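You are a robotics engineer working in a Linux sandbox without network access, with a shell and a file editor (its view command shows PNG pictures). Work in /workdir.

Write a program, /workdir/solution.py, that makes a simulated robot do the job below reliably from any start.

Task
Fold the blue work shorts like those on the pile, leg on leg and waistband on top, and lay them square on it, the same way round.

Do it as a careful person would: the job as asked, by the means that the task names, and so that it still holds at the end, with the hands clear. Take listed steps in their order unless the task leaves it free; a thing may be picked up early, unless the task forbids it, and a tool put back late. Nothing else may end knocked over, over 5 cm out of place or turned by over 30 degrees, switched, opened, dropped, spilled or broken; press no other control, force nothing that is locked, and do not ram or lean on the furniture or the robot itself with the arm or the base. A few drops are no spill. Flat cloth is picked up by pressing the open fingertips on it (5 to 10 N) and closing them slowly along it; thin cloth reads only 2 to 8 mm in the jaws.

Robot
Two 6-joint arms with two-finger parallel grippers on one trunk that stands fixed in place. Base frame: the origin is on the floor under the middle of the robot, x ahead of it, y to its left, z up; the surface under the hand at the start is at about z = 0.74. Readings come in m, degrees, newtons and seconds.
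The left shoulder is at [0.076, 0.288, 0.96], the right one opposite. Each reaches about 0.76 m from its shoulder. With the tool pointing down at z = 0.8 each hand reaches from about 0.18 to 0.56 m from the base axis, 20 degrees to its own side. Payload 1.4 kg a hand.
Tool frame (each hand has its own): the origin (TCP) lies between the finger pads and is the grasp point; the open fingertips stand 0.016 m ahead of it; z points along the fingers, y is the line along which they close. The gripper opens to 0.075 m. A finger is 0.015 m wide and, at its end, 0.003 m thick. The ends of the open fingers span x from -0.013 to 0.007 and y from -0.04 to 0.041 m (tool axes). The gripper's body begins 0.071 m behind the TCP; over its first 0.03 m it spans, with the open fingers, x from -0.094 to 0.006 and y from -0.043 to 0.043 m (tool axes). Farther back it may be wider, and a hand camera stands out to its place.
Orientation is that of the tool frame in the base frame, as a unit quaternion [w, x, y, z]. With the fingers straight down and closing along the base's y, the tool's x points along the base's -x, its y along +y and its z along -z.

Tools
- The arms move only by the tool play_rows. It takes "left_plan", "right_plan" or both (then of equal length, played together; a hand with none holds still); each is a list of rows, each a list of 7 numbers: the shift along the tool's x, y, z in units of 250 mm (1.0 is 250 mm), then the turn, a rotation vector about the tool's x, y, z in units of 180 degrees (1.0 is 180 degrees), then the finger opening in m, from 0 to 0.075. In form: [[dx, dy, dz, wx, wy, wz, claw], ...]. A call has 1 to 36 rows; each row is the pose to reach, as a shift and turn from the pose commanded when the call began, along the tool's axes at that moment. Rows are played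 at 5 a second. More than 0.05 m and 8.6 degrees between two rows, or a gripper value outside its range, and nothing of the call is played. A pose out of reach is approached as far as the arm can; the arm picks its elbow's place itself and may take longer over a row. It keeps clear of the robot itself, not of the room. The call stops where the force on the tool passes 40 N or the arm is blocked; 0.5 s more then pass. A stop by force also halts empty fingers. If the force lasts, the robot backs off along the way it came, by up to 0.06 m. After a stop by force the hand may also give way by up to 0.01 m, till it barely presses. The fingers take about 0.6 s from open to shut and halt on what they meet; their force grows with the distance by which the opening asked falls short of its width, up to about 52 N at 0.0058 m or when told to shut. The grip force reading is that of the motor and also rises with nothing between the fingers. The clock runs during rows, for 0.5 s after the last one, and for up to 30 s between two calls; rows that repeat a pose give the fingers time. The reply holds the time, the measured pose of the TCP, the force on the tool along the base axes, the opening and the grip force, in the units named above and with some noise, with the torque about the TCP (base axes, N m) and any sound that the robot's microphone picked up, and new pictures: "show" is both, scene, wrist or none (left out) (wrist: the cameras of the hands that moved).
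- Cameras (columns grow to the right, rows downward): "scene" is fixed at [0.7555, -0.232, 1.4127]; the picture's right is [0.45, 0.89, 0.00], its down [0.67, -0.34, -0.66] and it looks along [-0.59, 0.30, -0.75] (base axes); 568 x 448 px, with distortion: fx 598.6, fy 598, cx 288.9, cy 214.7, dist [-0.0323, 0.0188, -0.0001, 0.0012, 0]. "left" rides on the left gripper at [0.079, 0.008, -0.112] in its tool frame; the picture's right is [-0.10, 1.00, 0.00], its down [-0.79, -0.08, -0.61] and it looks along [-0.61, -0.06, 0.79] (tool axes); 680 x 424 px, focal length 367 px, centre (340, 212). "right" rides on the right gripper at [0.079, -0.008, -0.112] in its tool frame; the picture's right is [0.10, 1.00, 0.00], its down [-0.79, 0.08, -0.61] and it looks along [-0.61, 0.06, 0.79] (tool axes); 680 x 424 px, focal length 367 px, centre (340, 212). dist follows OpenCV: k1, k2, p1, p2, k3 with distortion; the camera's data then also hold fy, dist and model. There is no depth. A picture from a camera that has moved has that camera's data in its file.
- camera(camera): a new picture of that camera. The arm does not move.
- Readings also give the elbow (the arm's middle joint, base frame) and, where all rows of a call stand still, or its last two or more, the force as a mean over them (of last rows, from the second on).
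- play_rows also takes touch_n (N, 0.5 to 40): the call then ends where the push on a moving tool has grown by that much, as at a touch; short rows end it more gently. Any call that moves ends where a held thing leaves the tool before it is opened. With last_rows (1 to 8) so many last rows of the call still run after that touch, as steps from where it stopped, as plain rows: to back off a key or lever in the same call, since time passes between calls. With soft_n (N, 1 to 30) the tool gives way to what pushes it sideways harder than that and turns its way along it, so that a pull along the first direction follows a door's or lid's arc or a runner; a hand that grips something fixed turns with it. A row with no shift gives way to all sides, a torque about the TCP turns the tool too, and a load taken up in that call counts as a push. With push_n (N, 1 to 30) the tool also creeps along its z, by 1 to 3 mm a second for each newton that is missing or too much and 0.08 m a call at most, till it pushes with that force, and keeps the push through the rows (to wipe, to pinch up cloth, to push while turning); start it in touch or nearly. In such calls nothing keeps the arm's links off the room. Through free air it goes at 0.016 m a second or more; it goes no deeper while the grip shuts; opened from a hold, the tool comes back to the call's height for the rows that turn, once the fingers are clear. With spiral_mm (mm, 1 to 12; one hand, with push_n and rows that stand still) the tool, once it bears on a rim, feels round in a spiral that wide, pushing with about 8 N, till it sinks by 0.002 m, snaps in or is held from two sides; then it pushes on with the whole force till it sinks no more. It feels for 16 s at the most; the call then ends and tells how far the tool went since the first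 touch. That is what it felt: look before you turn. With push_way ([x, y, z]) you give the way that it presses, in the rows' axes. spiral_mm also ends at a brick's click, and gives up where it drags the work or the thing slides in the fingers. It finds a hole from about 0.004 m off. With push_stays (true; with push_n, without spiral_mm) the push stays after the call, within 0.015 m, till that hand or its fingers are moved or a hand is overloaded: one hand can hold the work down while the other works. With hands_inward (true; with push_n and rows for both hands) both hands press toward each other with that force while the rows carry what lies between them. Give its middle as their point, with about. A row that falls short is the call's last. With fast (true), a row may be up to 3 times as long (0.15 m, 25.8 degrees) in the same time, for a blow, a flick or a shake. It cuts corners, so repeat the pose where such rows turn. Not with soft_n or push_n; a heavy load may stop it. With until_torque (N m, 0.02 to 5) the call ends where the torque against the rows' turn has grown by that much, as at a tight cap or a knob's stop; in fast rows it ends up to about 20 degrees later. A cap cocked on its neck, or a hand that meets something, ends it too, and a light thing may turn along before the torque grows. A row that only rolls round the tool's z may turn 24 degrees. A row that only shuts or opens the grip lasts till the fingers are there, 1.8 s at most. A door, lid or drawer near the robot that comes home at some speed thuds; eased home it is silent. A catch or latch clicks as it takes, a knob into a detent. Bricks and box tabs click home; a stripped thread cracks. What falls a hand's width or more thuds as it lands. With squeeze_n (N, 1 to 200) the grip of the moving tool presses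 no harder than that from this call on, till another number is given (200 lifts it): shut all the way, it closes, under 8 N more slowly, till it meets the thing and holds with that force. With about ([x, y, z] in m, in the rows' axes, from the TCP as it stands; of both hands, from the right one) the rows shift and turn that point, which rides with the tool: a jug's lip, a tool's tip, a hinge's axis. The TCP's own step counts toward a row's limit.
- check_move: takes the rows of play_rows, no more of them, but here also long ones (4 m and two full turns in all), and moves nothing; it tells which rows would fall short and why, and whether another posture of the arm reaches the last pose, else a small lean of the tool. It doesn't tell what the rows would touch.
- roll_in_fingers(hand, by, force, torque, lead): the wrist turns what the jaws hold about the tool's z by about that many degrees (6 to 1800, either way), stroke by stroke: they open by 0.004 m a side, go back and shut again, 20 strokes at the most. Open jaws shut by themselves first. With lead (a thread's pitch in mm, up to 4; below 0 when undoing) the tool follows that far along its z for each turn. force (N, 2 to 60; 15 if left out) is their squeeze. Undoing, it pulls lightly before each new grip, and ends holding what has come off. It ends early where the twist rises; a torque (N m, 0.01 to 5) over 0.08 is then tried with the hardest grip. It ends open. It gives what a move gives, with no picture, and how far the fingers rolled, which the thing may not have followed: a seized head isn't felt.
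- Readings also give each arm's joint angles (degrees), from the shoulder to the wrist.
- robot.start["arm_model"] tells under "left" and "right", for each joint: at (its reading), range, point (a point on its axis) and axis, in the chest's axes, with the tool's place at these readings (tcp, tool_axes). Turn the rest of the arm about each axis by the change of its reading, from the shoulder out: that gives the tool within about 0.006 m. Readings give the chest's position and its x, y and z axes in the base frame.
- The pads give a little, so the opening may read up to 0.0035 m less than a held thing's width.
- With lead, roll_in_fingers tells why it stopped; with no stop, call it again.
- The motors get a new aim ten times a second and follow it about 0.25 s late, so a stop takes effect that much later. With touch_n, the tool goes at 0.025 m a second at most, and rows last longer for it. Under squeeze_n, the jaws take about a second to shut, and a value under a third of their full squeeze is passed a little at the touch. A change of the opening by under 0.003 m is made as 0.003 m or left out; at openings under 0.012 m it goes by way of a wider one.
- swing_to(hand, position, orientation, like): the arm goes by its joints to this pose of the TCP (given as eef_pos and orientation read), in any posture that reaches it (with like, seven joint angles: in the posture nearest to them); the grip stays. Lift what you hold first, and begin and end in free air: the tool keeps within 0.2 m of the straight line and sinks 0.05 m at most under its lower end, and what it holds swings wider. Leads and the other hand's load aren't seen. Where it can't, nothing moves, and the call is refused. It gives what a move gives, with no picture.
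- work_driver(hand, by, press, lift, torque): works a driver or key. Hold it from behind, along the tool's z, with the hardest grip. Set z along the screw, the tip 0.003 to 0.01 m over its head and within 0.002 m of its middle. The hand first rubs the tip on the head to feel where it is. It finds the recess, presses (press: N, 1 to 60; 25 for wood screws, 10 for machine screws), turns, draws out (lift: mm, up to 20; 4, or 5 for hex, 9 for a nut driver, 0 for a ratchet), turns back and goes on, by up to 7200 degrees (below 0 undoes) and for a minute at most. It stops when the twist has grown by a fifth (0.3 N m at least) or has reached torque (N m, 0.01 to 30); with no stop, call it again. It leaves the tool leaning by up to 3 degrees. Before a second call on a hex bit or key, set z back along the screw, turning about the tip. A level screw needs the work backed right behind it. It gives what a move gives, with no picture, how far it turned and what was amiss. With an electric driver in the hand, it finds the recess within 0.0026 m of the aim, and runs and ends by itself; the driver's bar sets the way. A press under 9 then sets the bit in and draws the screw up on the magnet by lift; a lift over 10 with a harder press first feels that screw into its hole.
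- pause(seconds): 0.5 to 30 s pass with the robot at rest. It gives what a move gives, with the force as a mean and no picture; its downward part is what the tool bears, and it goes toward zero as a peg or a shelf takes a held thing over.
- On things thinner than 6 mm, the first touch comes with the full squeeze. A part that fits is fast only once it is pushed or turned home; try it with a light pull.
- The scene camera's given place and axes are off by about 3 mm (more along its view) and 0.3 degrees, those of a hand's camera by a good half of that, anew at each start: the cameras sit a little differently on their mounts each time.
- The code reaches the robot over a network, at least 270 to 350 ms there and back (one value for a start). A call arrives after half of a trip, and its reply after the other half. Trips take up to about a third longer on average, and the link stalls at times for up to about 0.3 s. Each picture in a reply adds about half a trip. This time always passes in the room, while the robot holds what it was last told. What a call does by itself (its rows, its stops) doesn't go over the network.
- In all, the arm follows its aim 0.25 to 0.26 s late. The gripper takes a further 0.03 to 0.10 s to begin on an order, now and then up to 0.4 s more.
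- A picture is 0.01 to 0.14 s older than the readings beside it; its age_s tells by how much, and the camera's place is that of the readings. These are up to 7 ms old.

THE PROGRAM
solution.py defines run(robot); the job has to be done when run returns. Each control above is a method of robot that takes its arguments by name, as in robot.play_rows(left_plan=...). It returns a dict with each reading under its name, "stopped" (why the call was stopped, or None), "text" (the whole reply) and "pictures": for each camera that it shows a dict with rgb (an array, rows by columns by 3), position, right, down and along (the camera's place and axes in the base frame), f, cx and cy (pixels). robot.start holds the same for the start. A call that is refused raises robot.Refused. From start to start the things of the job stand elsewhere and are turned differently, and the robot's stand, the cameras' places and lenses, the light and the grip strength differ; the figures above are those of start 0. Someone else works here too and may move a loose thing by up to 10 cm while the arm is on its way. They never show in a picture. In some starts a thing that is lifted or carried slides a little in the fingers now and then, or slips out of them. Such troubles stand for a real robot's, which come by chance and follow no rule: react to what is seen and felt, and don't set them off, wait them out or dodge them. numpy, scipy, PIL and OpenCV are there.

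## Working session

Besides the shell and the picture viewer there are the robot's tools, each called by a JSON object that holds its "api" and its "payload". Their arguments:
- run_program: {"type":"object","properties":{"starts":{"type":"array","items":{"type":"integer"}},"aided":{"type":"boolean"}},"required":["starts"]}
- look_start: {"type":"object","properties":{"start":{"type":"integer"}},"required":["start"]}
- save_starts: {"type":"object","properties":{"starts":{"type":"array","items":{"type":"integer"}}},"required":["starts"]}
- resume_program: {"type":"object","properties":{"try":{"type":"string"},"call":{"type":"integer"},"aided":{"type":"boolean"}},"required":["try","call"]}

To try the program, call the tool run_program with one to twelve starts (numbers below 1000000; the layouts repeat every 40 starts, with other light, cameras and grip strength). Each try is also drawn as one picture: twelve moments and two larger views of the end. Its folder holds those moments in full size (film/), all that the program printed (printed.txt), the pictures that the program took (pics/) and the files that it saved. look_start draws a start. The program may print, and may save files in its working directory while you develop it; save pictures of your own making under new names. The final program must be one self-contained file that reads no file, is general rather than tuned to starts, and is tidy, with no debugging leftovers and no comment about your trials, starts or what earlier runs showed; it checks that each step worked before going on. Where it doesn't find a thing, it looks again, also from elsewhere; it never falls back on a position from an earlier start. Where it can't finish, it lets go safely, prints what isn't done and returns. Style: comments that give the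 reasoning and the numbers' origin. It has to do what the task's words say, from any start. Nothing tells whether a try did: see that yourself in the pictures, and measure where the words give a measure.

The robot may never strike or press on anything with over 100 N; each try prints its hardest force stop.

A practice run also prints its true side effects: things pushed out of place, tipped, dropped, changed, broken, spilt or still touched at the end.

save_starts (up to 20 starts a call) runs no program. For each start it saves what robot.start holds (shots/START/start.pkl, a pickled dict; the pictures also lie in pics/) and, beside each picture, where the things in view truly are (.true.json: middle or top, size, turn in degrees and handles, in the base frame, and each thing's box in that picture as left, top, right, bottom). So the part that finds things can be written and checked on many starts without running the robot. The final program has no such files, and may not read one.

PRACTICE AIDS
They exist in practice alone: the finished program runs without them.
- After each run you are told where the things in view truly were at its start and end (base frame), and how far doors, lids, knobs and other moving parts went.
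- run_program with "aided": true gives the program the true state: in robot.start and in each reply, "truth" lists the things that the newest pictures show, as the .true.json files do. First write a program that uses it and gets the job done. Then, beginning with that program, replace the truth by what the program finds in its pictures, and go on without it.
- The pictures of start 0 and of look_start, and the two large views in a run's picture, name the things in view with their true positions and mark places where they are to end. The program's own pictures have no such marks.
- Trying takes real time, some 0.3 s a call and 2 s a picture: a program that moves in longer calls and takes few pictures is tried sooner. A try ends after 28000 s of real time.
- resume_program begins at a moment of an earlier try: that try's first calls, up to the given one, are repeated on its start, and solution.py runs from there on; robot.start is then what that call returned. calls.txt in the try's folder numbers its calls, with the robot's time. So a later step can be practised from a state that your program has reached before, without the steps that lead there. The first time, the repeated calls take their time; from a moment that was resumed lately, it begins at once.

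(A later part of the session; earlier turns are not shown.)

```bash
cd /workdir/d4; wc -l p1_base.py p2_see.py p3_move.py p4_steps.py; cat mk.sh; cat p1_base.py
```

```text
   88 p1_base.py
  294 p2_see.py
  220 p3_move.py
  492 p4_steps.py
 1094 total
#!/bin/bash
cd /workdir/d4; cat p1_base.py p2_see.py p3_move.py p4_steps.py "$@" > ../solution.py; cd /tmp; python3 -c "import runpy;runpy.run_path('/workdir/solution.py')" && date
"""Fold the blue work shorts like those on the pile and lay them square on it.

The shorts lie flat, waistband toward the robot, and the pile stands to their right.
The left half is laid on the right half, first at the waist and then at the hem; the
waistband is carried over to the hems; the folded pair is drawn onto the pile by a corner.

Blue cloth stands out against the pale table, and each stage of the folding has a known
outline. Fitting that outline to the pictures tells both where the shorts are and whether
a step has worked. Lengths are in m, angles in degrees and forces in N unless noted.
"""
from collections import namedtuple

import cv2
import numpy as np
from scipy.ndimage import map_coordinates
from scipy.spatial import cKDTree
from scipy.spatial.transform import Rotation

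HANDS = ("left", "right")
SIDE = {"left": 1, "right": -1}
TABLE = 0.74                      # height of the table top, from the task
ZERO = np.zeros(3)


class Failed(Exception):
    """A step did not work; the text says what was seen or felt."""


# ---------------------------------------------------------------- geometry

def vec(*values):
    return np.array(values, float)


def up(height):
    return vec(0, 0, height)


def rotation(vector):
    return cv2.Rodrigues(np.asarray(vector, float))[0]


def rotation_vector(matrix):
    return Rotation.from_matrix(matrix).as_rotvec()


def about_z(degrees):
    return rotation(up(np.radians(degrees)))


def toward(heading):
    return about_z(heading)[:, 0]


def heading_of(vector):
    return np.degrees(np.arctan2(vector[1], vector[0]))


def lean(degrees, heading):
    """The turn that swings downward fingers out toward a heading."""
    return rotation(np.radians(degrees) * toward(heading - 90))


def pointing_down(heading, tilt=0.0):
    """Fingers down, closing across the heading; the hand's camera looks along it."""
    return lean(tilt, heading) @ about_z(heading) @ np.diag([-1.0, 1.0, -1.0])


class Frame:
    """A place and a heading on the table: u ahead, v to the left, z above the top."""

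    def __init__(self, origin, heading):
        self.origin = vec(origin[0], origin[1], TABLE)
        self.heading = heading
        self.axes = about_z(heading)
        self.u, self.v = self.axes[:, 0], self.axes[:, 1]

    def __call__(self, u, v, z=0.0):
        return self.origin + self.axes @ vec(u, v, z)

    def local(self, points):
        return (points - self.origin) @ self.axes

    def placed(self, points):
        return self.origin + points @ self.axes.T

    def at(self, u, v, turn=0.0):
        return Frame(self(u, v), self.heading + turn)
```

View /workdir/pics/m.jpg

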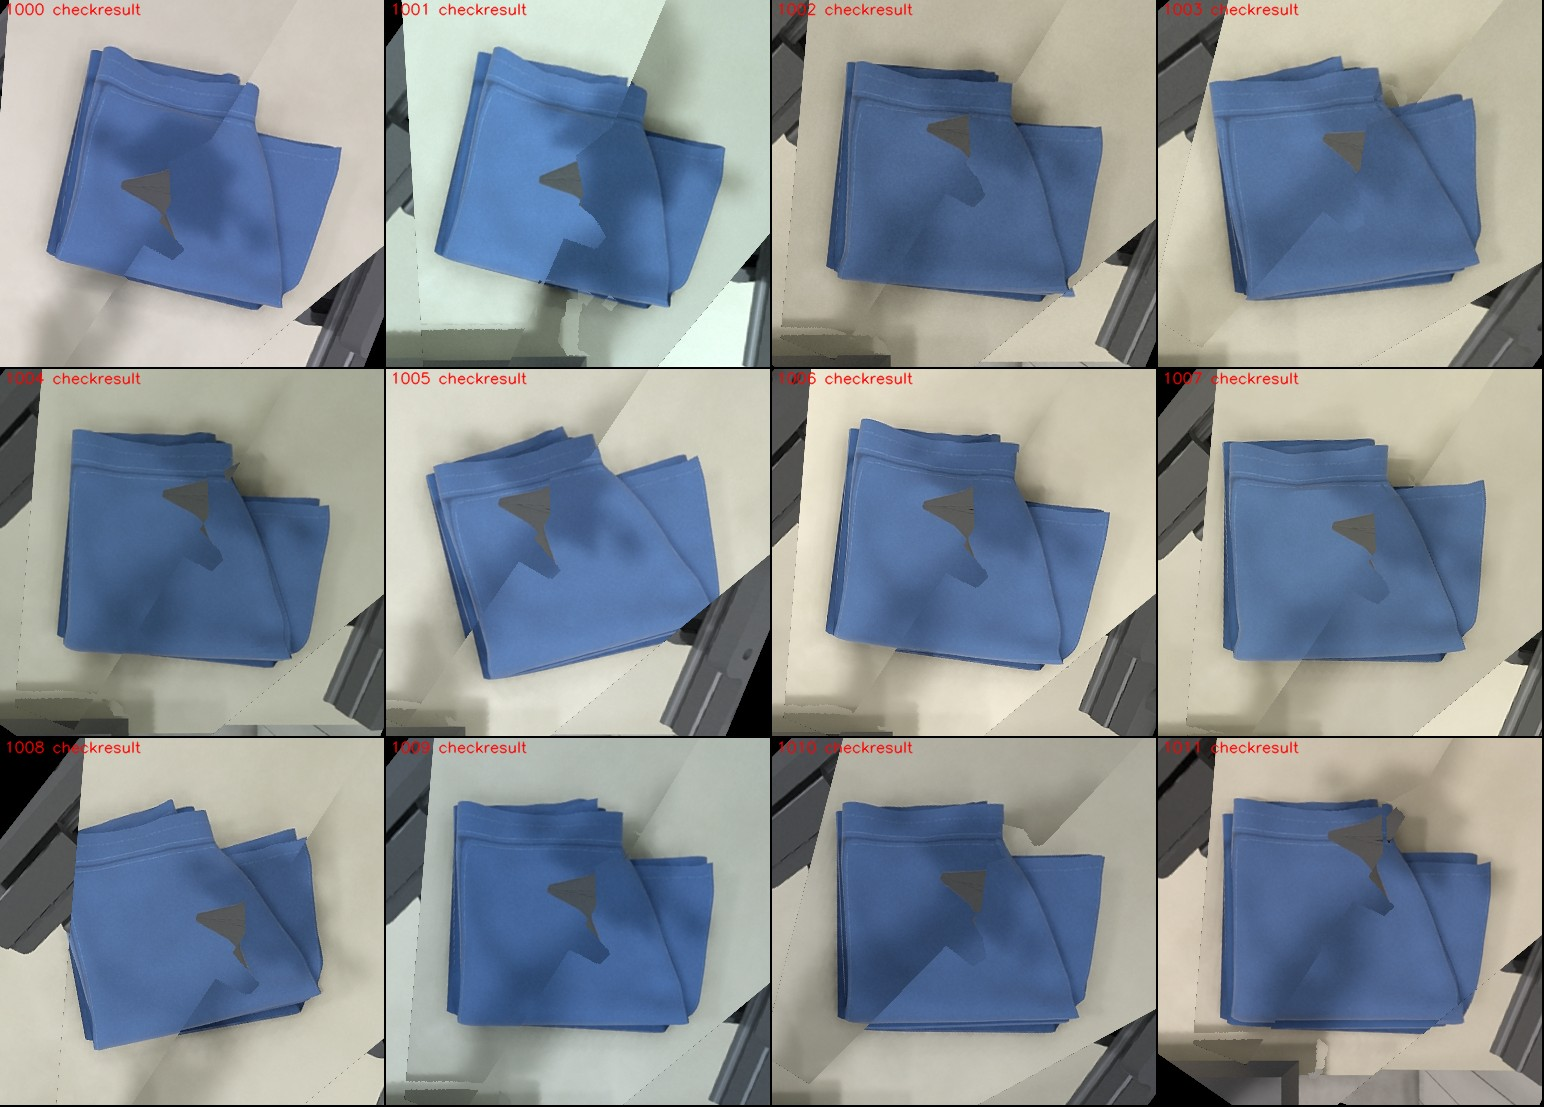

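```bash
cd /workdir/d4; cat p2_see.py
```

```text
# ---------------------------------------------------------------- outlines

class Outline:
    """An outline as points 2 mm apart, with outward normals.

    A camera above the thing sees the top of its rim against the table, a camera
    beside it the foot of the rim, so each point has both heights.
    """

    def __init__(self, points, normals, top, foot):
        self.points, self.normals, self.top, self.foot = points, normals, top, foot
        self.tree = cKDTree(points)

    @classmethod
    def polygon(cls, corners):
        """From anticlockwise corners (u, v, top, foot) in mm."""
        ring = np.vstack([corners, corners[:1]]) / 1000
        run = np.r_[0, np.cumsum(np.linalg.norm(np.diff(ring[:, :2], axis=0), axis=1))]
        dense = np.stack([np.interp(np.arange(0, run[-1], 0.002), run, c) for c in ring.T], 1)
        along = np.roll(dense[:, :2], -1, 0) - np.roll(dense[:, :2], 1, 0)
        along /= np.linalg.norm(along, axis=1)[:, None]
        return cls(dense[:, :2], along[:, ::-1] * (1, -1), dense[:, 2], dense[:, 3])

    def part(self, wanted):
        keep = wanted(*self.points.T)
        return Outline(self.points[keep], self.normals[keep], self.top[keep], self.foot[keep])

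    def raised(self, height):
        return Outline(self.points, self.normals, self.top + height, self.foot + height)


# The garment's cut, measured in calibrated pictures. Its frame is at the middle of the
# waistband's edge, with u toward the hems. The left half (u, v, height in mm) runs from
# the crotch along the inner seam, the hem, the side seam and the waistband.
LEFT_HALF = vec((293, 1, 2), (299, 9, 2), (318, 17, 2), (474, 34, 3), (480, 44, 4), (480, 272, 4),
                (482, 304, 7), (480, 313, 7), (472, 315, 6), (314, 301, 4), (304, 297, 4),
                (287, 285, 4), (264, 284, 4), (230, 278, 4), (183, 265, 5), (150, 253, 5),
                (95, 228, 5), (44, 199, 5), (6, 197, 8), (0, 190, 7), (2, 150, 4))[:, [0, 1, 2, 2]]
RIGHT_HALF = LEFT_HALF[::-1] * (1, -1, 1, 1)
LENGTH, HEM_WIDTH = 0.48, 0.311   # from the waistband to the hems; from the middle to a hem's corner
FLAT = Outline.polygon(np.vstack([RIGHT_HALF, LEFT_HALF]))
WAIST = FLAT.part(lambda u, v: u < 0.14)
HEM_CORNER = FLAT.part(lambda u, v: (u > 0.38) & (v > 0.2))

# Leg on leg: the right half, twice as thick, with a fold from the crotch to the waistband.
HALF = Outline.polygon(np.vstack([RIGHT_HALF[:-2] * (1, 1, 0, 0) + (0, 0, 8, 3),
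                                  [(290, -4, 9, 4), (0, -4, 11, 6)]]))
LEGS = HALF.part(lambda u, v: u > 0.35)
BAND = HALF.part(lambda u, v: u < 0.14)
WAIST_FOLDED = HALF.part(lambda u, v: (u < 0.08) | (v < -0.15))   # whatever the left leg does

# A folded pair, measured on the pile. Its frame is at the near left corner, where both
# folds meet; the hems end at u = 194 mm and the waistband lies 68 mm beyond them.
PAIR = Outline.polygon(vec((0, 0, 18, 8), (0, -279, 18, 8), (30, -288, 12, 3), (194, -302, 8, 3),
                           (194, -212, 8, 3), (218, -190, 22, 8), (262, -188, 22, 6), (262, 0, 20, 6)))
PAIR_WITHOUT_BAND = PAIR.part(lambda u, v: (u < 0.17) | (v < -0.22))
NEAR_CORNER = PAIR.part(lambda u, v: (u < 0.12) & (v < -0.15))
MIDDLE = vec(0.131, -0.151)
FOLD = vec(LENGTH - 0.194, -0.005)          # the pair's frame in that of the unfolded shorts
PILE, ON_PILE = PAIR.raised(0.012), PAIR.raised(0.032)   # the pile is 32 mm high


# ---------------------------------------------------------------- seeing

class View:
    """One picture, reduced to cloth and table pixels and the rays along their border."""

    def __init__(self, picture, hand=None, pivot=None, lever=None):
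        self.hand, self.lever = hand, lever
        self.given = (np.array(picture["position"]),
                      np.array([picture["right"], picture["down"], picture["along"]]))
        self.pivot = self.given[0] if pivot is None else pivot
        self.position, self.axes = self.given
        self.focal = vec(picture["f"], picture.get("fy", picture["f"]))
        self.centre = vec(picture["cx"], picture["cy"])
        self.distortion = np.array(picture.get("dist", np.zeros(5)))

        # Blueness is a ratio, so shadows hardly change it: the cloth has over 0.2, the
        # table under 0. Brightness counts relative to the table's, as the light varies.
        image = cv2.GaussianBlur(picture["rgb"].astype(np.float32), (0, 0), 0.8)
        red, blue = image[..., 0], image[..., 2]
        blueness = (blue - red) / (blue + red + 8)
        table = np.percentile(np.r_[red[(blueness < 0.04) & (red > 110)], 140], 75)
        bare = (blueness < 0.04) & (red > 0.5 * table)
        grey = ((blueness < 0.17) & ~bare & (image.max(2) < 0.6 * table)).astype(np.uint8)
        robot = cv2.dilate(cv2.morphologyEx(grey, cv2.MORPH_OPEN, np.ones((5, 5))), np.ones((7, 7)))
        self.kind = ((blueness > 0.13) * 1.0 - bare).astype(np.float32) * (robot == 0)
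        pixels, outward = self._border(red, blue, blueness, table)
        self.border, self.beyond = self._rays(pixels), self._rays(pixels + 3 * outward)

    @staticmethod
    def _border(red, blue, blueness, table):
        """Sub-pixel points, and their outward directions, where cloth meets bright table.

        Where the dark fingers cover the cloth, the far side is not bright: that is no border.
        """
        cloth = (blueness > 0.13).astype(np.uint8)
        rim = np.argwhere(cloth > cv2.erode(cloth, np.ones((3, 3))))[::3]
        slope = np.stack(np.gradient(cv2.GaussianBlur(cloth.astype(np.float32), (0, 0), 2)), -1)
        outward = -slope[rim[:, 0], rim[:, 1]]
        outward /= np.linalg.norm(outward, axis=1)[:, None] + 1e-9
        steps = np.arange(-5, 5.1, 0.5)
        across = np.moveaxis(rim[:, None] + steps[:, None] * outward[:, None], -1, 0)
        tint, light, level = (map_coordinates(a, across, order=1, mode="nearest")
                              for a in (blueness, red, red - 0.8 * blue))
        middle = (level[:, 2] + level[:, -3]) / 2
        row, step = np.arange(len(rim)), np.argmax(level > middle[:, None], 1).clip(1)
        before, after = level[row, step - 1], level[row, step]
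        offset = steps[step - 1] + 0.5 * (middle - before) / (after - before + 1e-9)
        clean = ((tint[:, 0] > 0.15) & (tint[:, -1] < 0.02) & (np.abs(offset) < 3)
                 & (light[:, -1] > np.maximum(0.47 * table, 1.6 * light[:, 0])))
        return (rim + offset[:, None] * outward)[clean, ::-1], outward[clean, ::-1]

    def _rays(self, pixels):
        plane = (pixels - self.centre) / self.focal
        if len(plane):
            plane = cv2.undistortPoints(plane[:, None], np.eye(3), self.distortion)[:, 0]
        return np.c_[plane, np.ones(len(plane))]

    def _hit(self, rays, height):
        return self.position + rays * ((TABLE + height - self.position[2]) / rays[:, 2])[:, None]

    def correct(self, twist):
        """Turn the camera about its pivot and shift it, from the place that was given."""
        turn = rotation(twist[:3])
        self.position = self.pivot + turn @ (self.given[0] - self.pivot) + twist[3:]
        self.axes = self.given[1] @ turn.T

    def shows(self, points):
        """For a grid of points: 1 where cloth is seen, -1 where bare table, 0 where neither."""
        seen = (points - self.position) @ self.axes.T
        plane = seen[..., :2] / np.maximum(seen[..., 2:], 1e-3)
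        square = np.minimum((plane ** 2).sum(-1, keepdims=True), 1)
        plane = plane * (1 + self.distortion[0] * square + self.distortion[1] * square ** 2)
        pixel = np.clip(plane * self.focal + self.centre, -9, 9999).astype(np.float32)
        return cv2.remap(self.kind, pixel[..., 0], pixel[..., 1], cv2.INTER_NEAREST)

    def match(self, outline, frame, scale):
        """Pair the border with an outline.

        Gives for each border point where it lies, the direction in which its miss grows,
        the miss, a weight, and its outline point (-1 if over 5 mm from any). The weight
        falls off beyond the scale, and for far or slanting rays, which are less sure.
        """
        down = (self.border @ self.axes)[:, 2] < -0.2
        rays, beyond = self.border[down] @ self.axes, self.beyond[down] @ self.axes
        height = outline.top.mean()
        for _ in range(3):
            places = self._hit(rays, height)
            distance, nearest = outline.tree.query(frame.local(places)[:, :2])
            normals = outline.normals[nearest] @ frame.axes[:2, :2].T
            slant = -(normals * rays[:, :2]).sum(1) / rays[:, 2]
            used, height = height, np.where(slant > 0, outline.top[nearest], outline.foot[nearest])
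        facing = ((self._hit(beyond, used) - places)[:, :2] * normals).sum(1) > 0
        miss = ((frame.local(places)[:, :2] - outline.points[nearest]) * outline.normals[nearest]).sum(1)
        gradient = np.c_[normals, slant]
        noise = (np.linalg.norm(places - self.position, axis=1) / self.focal[0] * np.hypot(1, slant)
                 + 0.25 * np.abs(slant) * (outline.top - outline.foot)[nearest] + 0.0005)
        weight = facing / (1 + (distance / (scale + noise)) ** 2) ** 2 / (noise + scale / 2) ** 2 / 3
        return places, gradient, miss, weight, np.where(facing & (distance < 0.005 + noise), nearest, -1)


CELL = 0.005
GRID = np.stack(np.meshgrid(np.arange(0, 1.1, CELL), np.arange(-1.1, 1.0, CELL), [TABLE],
                            indexing="ij"), -1)[:, :, 0]


def evidence(views, points):
    """For a grid of points: 1 cloth, -1 bare, 0 unseen.

    Cloth can hide bare table but bare table cannot hide cloth, so it counts double.
    """
    seen = np.array([view.shows(points) for view in views])
    return np.sign((seen > 0).sum(0) - 2 * (seen < 0).sum(0))


def conflict(views, outline, frame, margin=0.025):
    """The share of the visible outline with bare table well inside or cloth well outside.

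    Seen at a slant, the rim covers a spot outside at one height, but not at both.
    """
    probes = [np.c_[outline.points + side * margin * outline.normals, height]
              for side, height in ((-1, outline.foot), (1, 0 * outline.top), (1, outline.top))]
    inside, low, high = evidence(views, frame.placed(np.array(probes)))
    outside = np.minimum(low, high)
    return np.sum((inside < 0) | (outside > 0)) / max(50, np.sum((inside != 0) | (outside != 0)))


def support(views, outline, frame):
    """The share of the outline, in 2 cm pieces, along which a border is seen."""
    hits = np.concatenate([view.match(outline, frame, 0.003)[4] for view in views])
    return len(np.unique(hits[hits >= 0] // 10)) / np.ceil(len(outline.points) / 10)


def borne_out(views, outline, frame):
    """Whether the views show the outline there; the fingers may hide a third of it."""
    return support(views, outline, frame) >= 0.6 and conflict(views, outline, frame) <= 0.15


def search(views, outline, guess, reach, turn, margin):
    """The frame near a guess with most cloth just inside the outline and table just outside."""
    seen = evidence(views, GRID + up(outline.foot.mean()))
    middle = outline.points.mean(0)
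    points, normals = outline.points[::6] - middle, outline.normals[::6]
    probes = np.vstack([points - margin * normals, points + margin * normals])
    wanted = np.repeat([1, -1], len(points))
    steps = np.arange(-reach, reach + 1e-6, margin / 2)
    centres = guess(*middle)[:2] + np.stack(np.meshgrid(steps, steps), -1).reshape(-1, 2)
    best = (-np.inf, guess)
    for heading in guess.heading + np.arange(-turn, turn + 1e-6, 2.5):
        spots = centres[:, None] + probes @ about_z(heading)[:2, :2].T
        cells = np.rint((spots - GRID[0, 0, :2]) / CELL).astype(int).clip(0, np.array(seen.shape) - 1)
        score = seen[cells[..., 0], cells[..., 1]] @ wanted
        if score.max() > best[0]:
            best = (score.max(), Frame(centres[score == score.max()].mean(0), heading).at(*-middle))
    return best[1]


def frame_slopes(places, gradient, frame):
    """How the misses change with the frame's shift along x and y and its turn."""
    return -np.c_[gradient[:, :2], np.cross(places - frame.origin, gradient)[:, 2]]


def moved(frame, step):
    return Frame(frame.origin[:2] + step[:2], frame.heading + np.degrees(step[2]))


def fit(views, outline, frame, scales=(0.012, 0.008, 0.006, 0.004, 0.003, 0.003), before=None):
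    """Refine a frame by Gauss-Newton on the border, trusting far-off points ever less.

    With views from before the thing was laid down, a border outside the outline counts
    only where it is new: an old one belongs to what lies underneath.
    """
    for scale in scales:
        normal, pull = np.diag(1 / vec(0.02, 0.02, 0.1) ** 2), np.zeros(3)
        for view in views:
            places, gradient, miss, weight, _ = view.match(outline, frame, scale)
            if before and len(places):
                old = min(before, key=lambda other: np.linalg.norm(other.position - view.position))
                new = old.shows((places - gradient * (0.005, 0.005, 0))[None])[0] < 0
                weight = weight * ((miss < 0) | new)
            slopes = frame_slopes(places, gradient, frame)
            normal += slopes.T @ (slopes * weight[:, None])
            pull += slopes.T @ (weight * miss)
        frame = moved(frame, -np.linalg.solve(normal, pull))
    return frame


def locate(views, outline, guess, reach=0.12, turn=20):
    """The best frame for an outline: at the guess, or within a reach that covers a move by 10 cm."""
    frames = [fit(views, outline, start) for start in (search(views, outline, guess, reach, turn, 0.014), guess)]
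    return max(frames, key=lambda frame: support(views, outline, frame) - conflict(views, outline, frame))


def expect(what, views, outline, guess, reach=0.12, turn=20):
    """The frame of an outline that has to be in the views."""
    frame = locate(views, outline, guess, reach, turn)
    if not borne_out(views, outline, frame):
        raise Failed(f"the pictures do not show {what}")
    return frame


def calibrate(views, frame):
    """Fit the flat shorts and both arms' errors to all views at once.

    The hands truly lie millimetres and degrees from their readings, too far for a pinch
    at an edge. The shorts serve as the calibration target. Unknown are their frame; for
    each arm six joint offsets and the camera's turn and shift on its mount; and a small
    error of each view. The spreads (rad, m) follow the errors that the task names.
    """
    arm = np.r_[0.008, 0.008, 0.008, 0.035, 0.025, 0.04, [0.003] * 3, [0.002] * 3]
    own = [np.repeat((0.002, 0.0008) if view.hand else (0.005, 0.003), 3) for view in views]
    spread = np.concatenate([vec(0.1, 0.1, 0.3), arm, arm] + own)
    levers = np.zeros((len(views), 6, len(spread)))
    for i, view in enumerate(views):
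        levers[i, :, 27 + 6 * i:33 + 6 * i] = np.eye(6)
        if view.hand:
            first = 3 + 12 * HANDS.index(view.hand)
            levers[i, :, first:first + 12] = view.lever
    state = np.zeros(len(spread))
    for scale in (0.03, 0.03, 0.02, 0.015, 0.01, 0.006, 0.004, 0.002, 0.0015, 0.0012, 0.0012):
        normal, pull = np.diag(1 / spread ** 2), state / spread ** 2
        for view, lever in zip(views, levers):
            view.correct(lever @ state)
            places, gradient, miss, weight, _ = view.match(FLAT, frame, scale)
            slopes = np.c_[np.cross(places - view.pivot, gradient), gradient] @ lever
            slopes[:, :3] = frame_slopes(places, gradient, frame)
            normal += slopes.T @ (slopes * weight[:, None])
            pull += slopes.T @ (weight * miss)
        state -= np.linalg.solve(normal, pull)
        frame, state[:3] = moved(frame, state[:3]), 0
    return frame, {"left": state[3:15], "right": state[15:27]}
```

```bash
cd /workdir/d4; cat p3_move.py
```

```text
# ---------------------------------------------------------------- moving

TIP = vec(-0.003, 0, 0.016)       # middle of the fingertips in the tool frame, from the task
JOINTS = [0, 1, 3, 4, 5, 6]       # the third of the seven readings is no joint
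STIFFNESS = vec(80, 80, 80, 11, 11, 11)   # of the joints in N m / rad, measured by pressing on the table

# A waypoint: fingertip place, tool orientation, opening, force on the cloth. None keeps a value.
Way = namedtuple("Way", "tip axes gap force", defaults=(None,) * 4)


def cut(starts, ways, step, turn):
    """Waypoints of one or both hands, cut into equally many rows of at most a step and a turn.

    A change of force counts as well: each newton bends the arm by up to 6 mm and 0.8 degrees.
    """
    rows = {hand: [starts[hand]] for hand in ways}
    for together in zip(*ways.values()):
        legs, count = [], 1
        for hand, way in zip(ways, together):
            a = rows[hand][-1]
            b = Way(*(old if new is None else new for old, new in zip(a, way)))
            swing, load = rotation_vector(a.axes.T @ b.axes), np.linalg.norm(b.force - a.force)
            angle = np.linalg.norm(swing)
            count = max(count, (np.linalg.norm(b.tip - a.tip) + 0.016 * angle + 0.006 * load) / step,
                        (np.degrees(angle) + 0.8 * load) / turn)
            legs.append((hand, a, b, swing))
        for hand, a, b, swing in legs:
            for t in np.linspace(0, 1, int(np.ceil(count)) + 1)[1:]:
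                rows[hand].append(Way(a.tip + t * (b.tip - a.tip), a.axes @ rotation(t * swing),
                                      a.gap + t * (b.gap - a.gap), a.force + t * (b.force - a.force)))
    return {hand: row[1:] for hand, row in rows.items()}


class Arm:
    """Kinematics from the robot's arm model, and the arm's errors once they are known."""

    def __init__(self, model, chest):
        self.at = np.radians(model["at"])[JOINTS]
        self.points = np.array(model["point"])[JOINTS] + chest
        self.axes = np.array(model["axis"])[JOINTS]
        self.axes /= np.linalg.norm(self.axes, axis=1)[:, None]
        self.tcp = np.array(model["tcp"]) + chest
        self.tool = Rotation.from_matrix(np.array(model["tool_axes"]).T).as_matrix()
        self.least, self.most = np.radians(np.array(model["range"])[JOINTS] + (3, -3)).T
        self.least[2] = np.radians(35)      # an elbow this much bent has 2 cm of reach to spare
        self.error = np.zeros(12)           # joint offsets, then the camera's turn and shift

        # Measured in pictures of known things, the offsets turn the tool by degrees everywhere,
        # but their shift vanishes with the hand straight ahead of the shoulder.
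        self.vanishing = np.zeros((6, 6))
        ahead = self.inverse(vec(0.4, self.points[0, 1], 0.87), pointing_down(0))[0]
        self.vanishing[3:] = self.forward(ahead)[2][3:]

    def forward(self, angles):
        """The true TCP and tool axes at these joint readings, and the Jacobian (turn, shift)."""
        turn, shift, points, axes = np.eye(3), np.zeros(3), [], []
        for point, axis, change in zip(self.points, self.axes, angles - self.at):
            points.append(turn @ point + shift)
            axes.append(turn @ axis)
            joint = rotation(axis * change)
            turn, shift = turn @ joint, shift + turn @ (point - joint @ point)
        tcp = turn @ self.tcp + shift
        jacobian = np.hstack([axes, np.cross(axes, tcp - np.array(points))]).T
        twist = (jacobian - self.vanishing) @ self.error[:6]
        return tcp + twist[3:], rotation(twist[:3]) @ turn @ self.tool, jacobian

    def lever(self, angles):
        """How joint offsets turn and shift the tool away from its reading."""
        return self.forward(angles)[2] - self.vanishing

    def bearing(self, place):
        return heading_of(place - self.points[0])

    def distance(self, place):
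        return np.linalg.norm((place - self.points[0])[:2])

    def inverse(self, tcp, axes, angles=None):
        """Joint readings for a true pose, elbow up, and whether they reach it (damped least squares)."""
        if angles is None:
            angles = np.radians([self.bearing(tcp) * self.axes[0, 2], 25, 90, 55, 90, 0])
        scale = np.repeat([0.3, 1.0], 3)
        for _ in range(40):
            now, tool, jacobian = self.forward(angles)
            miss = scale * np.r_[cv2.Rodrigues(axes @ tool.T)[0][:, 0], tcp - now]
            if np.linalg.norm(miss) < 3e-4:
                return angles, True
            jacobian *= scale[:, None]
            jacobian *= np.where(miss @ jacobian < 0, angles > self.least, angles < self.most)
            step = jacobian.T @ np.linalg.solve(jacobian @ jacobian.T + 1e-4 * np.eye(6), miss)
            if np.abs(step).max() < 1e-4:
                break
            angles = np.clip(angles + step * min(1, 0.5 / np.abs(step).max()), self.least, self.most)
        return angles, False

    def reaching(self, tip, axes, heading=None):
        """The orientation, leaned outward no more than it takes for the fingertips to get there."""
        heading = self.bearing(tip) if heading is None else heading
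        for tilt in range(0, 76, 3):
            leaned = lean(tilt, heading) @ axes
            if self.inverse(tip - leaned @ TIP, leaned)[1]:
                return leaned
        raise Failed(f"{np.round(tip, 2)} is out of reach")


class Bot:
    """The robot, moved by true fingertip poses and with corrected cameras.

    For each hand, goal is the true pose last aimed at and commanded the pose that was
    sent for it; the rows of a call count from the latter.
    """

    def __init__(self, robot):
        self.robot, self.reply = robot, robot.start
        chest = np.array(robot.start["chest position"])
        self.arms = {hand: Arm(robot.start["arm_model"][hand], chest) for hand in HANDS}
        self.commanded, self.goal, self.lens = {}, {}, {}
        for hand in HANDS:
            tcp, axes = self.reading(hand)
            self.lens[hand] = (robot.start["pictures"][hand]["position"] - tcp) @ axes - TIP
            self.adopt(hand, min(self.gap(hand), 0.075))
        self.first_views = [self.view(camera) for camera in HANDS + ("scene",)]

    def gap(self, hand):
        return float(self.reply[hand + "_finger_gap"])

    def angles(self, hand):
        return np.radians(self.reply[hand + "_joint angles"])[JOINTS]

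    def reading(self, hand):
        w, x, y, z = self.reply[hand + "_orientation"]
        return np.array(self.reply[hand + "_eef_pos"]), Rotation.from_quat([x, y, z, w]).as_matrix()

    def fingertips(self, hand):
        """Where the fingertips truly are, and the tool's true axes."""
        arm, (tcp, axes) = self.arms[hand], self.reading(hand)
        twist = arm.lever(self.angles(hand)) @ arm.error[:6]
        axes = rotation(twist[:3]) @ axes
        return tcp + twist[3:] + axes @ TIP, axes

    def adopt(self, hand, gap):
        """Take the measured pose as the commanded one, as the robot does after a stop."""
        self.commanded[hand] = Way(*self.reading(hand), gap, ZERO)
        self.goal[hand] = Way(*self.fingertips(hand), gap, ZERO)

    def view(self, camera):
        """A camera's newest picture. The lever tells how the arm's errors turn and shift it."""
        picture = self.reply["pictures"][camera]
        if camera not in HANDS:
            return View(picture)
        arm, (tcp, axes) = self.arms[camera], self.reading(camera)
        lever = np.zeros((6, 12))
        lever[:, :6] = arm.lever(self.angles(camera))
        lever[:3, 6:9] = lever[3:, 9:] = axes
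        lever[3:, 6:9] = np.cross(axes.T, tcp - picture["position"]).T
        view = View(picture, camera, tcp, lever)
        view.correct(lever @ arm.error)
        return view

    def _commands(self, hand, rows):
        """The poses to ask for: less the arm's errors, plus the joints' give under the force.

        The soft joints are springs, so this sets a force better than the force reading can.
        """
        arm, angles, poses = self.arms[hand], self.angles(hand), []
        for tip, axes, gap, force in rows:
            tcp = tip - axes @ TIP
            angles = arm.inverse(tcp, axes, angles)[0]
            jacobian = arm.forward(angles)[2]
            give = jacobian.T @ np.r_[np.cross(axes @ TIP, force), force] / STIFFNESS
            twist = jacobian @ give - arm.lever(angles) @ arm.error[:6]
            poses.append(Way(tcp + twist[3:], rotation(twist[:3]) @ axes, gap, ZERO))
        return poses

    def move(self, step=0.045, look=False, **ways):
        """Move one or both hands through waypoints; with look, return their views at the end.

        The rows stay just inside the limits of play_rows: 0.05 m, 8.6 degrees, 36 a call.
        Before a picture, one still row lets the arm come to rest.
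        """
        goals = cut(self.goal, {hand: way + [Way()] * look for hand, way in ways.items()}, step, 7.8)
        rows = cut(self.commanded, {hand: self._commands(hand, goals[hand]) for hand in ways}, 0.0495, 8.5)
        count = len(next(iter(rows.values())))
        for first in range(0, count, 36):
            call = {"show": "wrist"} if look and first + 36 >= count else {}
            for hand in ways:
                tcp, axes = self.commanded[hand][:2]
                call[hand + "_plan"] = [
                    np.r_[(row.tip - tcp) @ axes / 0.25, rotation_vector(axes.T @ row.axes) / np.pi,
                          np.clip(row.gap, 0, 0.075)].tolist() for row in rows[hand][first:first + 36]]
            try:
                self.reply = self.robot.play_rows(**call)
            except self.robot.Refused as refusal:
                raise Failed(f"a move was refused: {refusal}") from refusal
            trouble = self.reply["stopped"] or ("out of reach" in self.reply["text"] and "out of reach")
            for hand in ways:
                self.commanded[hand], self.goal[hand] = rows[hand][:first + 36][-1], goals[hand][-1]
                if trouble:
                    self.adopt(hand, self.commanded[hand].gap)
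            if trouble:
                raise Failed(f"a move was stopped: {trouble}")
        return [self.view(hand) for hand in ways] if look else None

    def travel(self, look=False, **targets):
        """Go through free air with all joints turning evenly, which keeps every pose within reach."""
        ends, ways = {}, {}
        for hand, target in targets.items():
            goal = self.goal[hand]
            target = Way(*(old if new is None else new for old, new in zip(goal._replace(force=ZERO), target)))
            ends[hand] = [self.arms[hand].inverse(w.tip - w.axes @ TIP, w.axes)[0] for w in (goal, target)], target
        count = max(int(np.degrees(np.abs(b - a).max()) / 20) + 1 for (a, b), _ in ends.values())
        for hand, ((a, b), target) in ends.items():
            ways[hand] = []
            for k in np.arange(1, count) / count:
                tcp, axes, _ = self.arms[hand].forward(a + k * (b - a))
                gap = self.goal[hand].gap + k * (target.gap - self.goal[hand].gap)
                ways[hand].append(Way(tcp + axes @ TIP, axes, gap, ZERO))
            ways[hand].append(target)
        return self.move(look=look, **ways)
```

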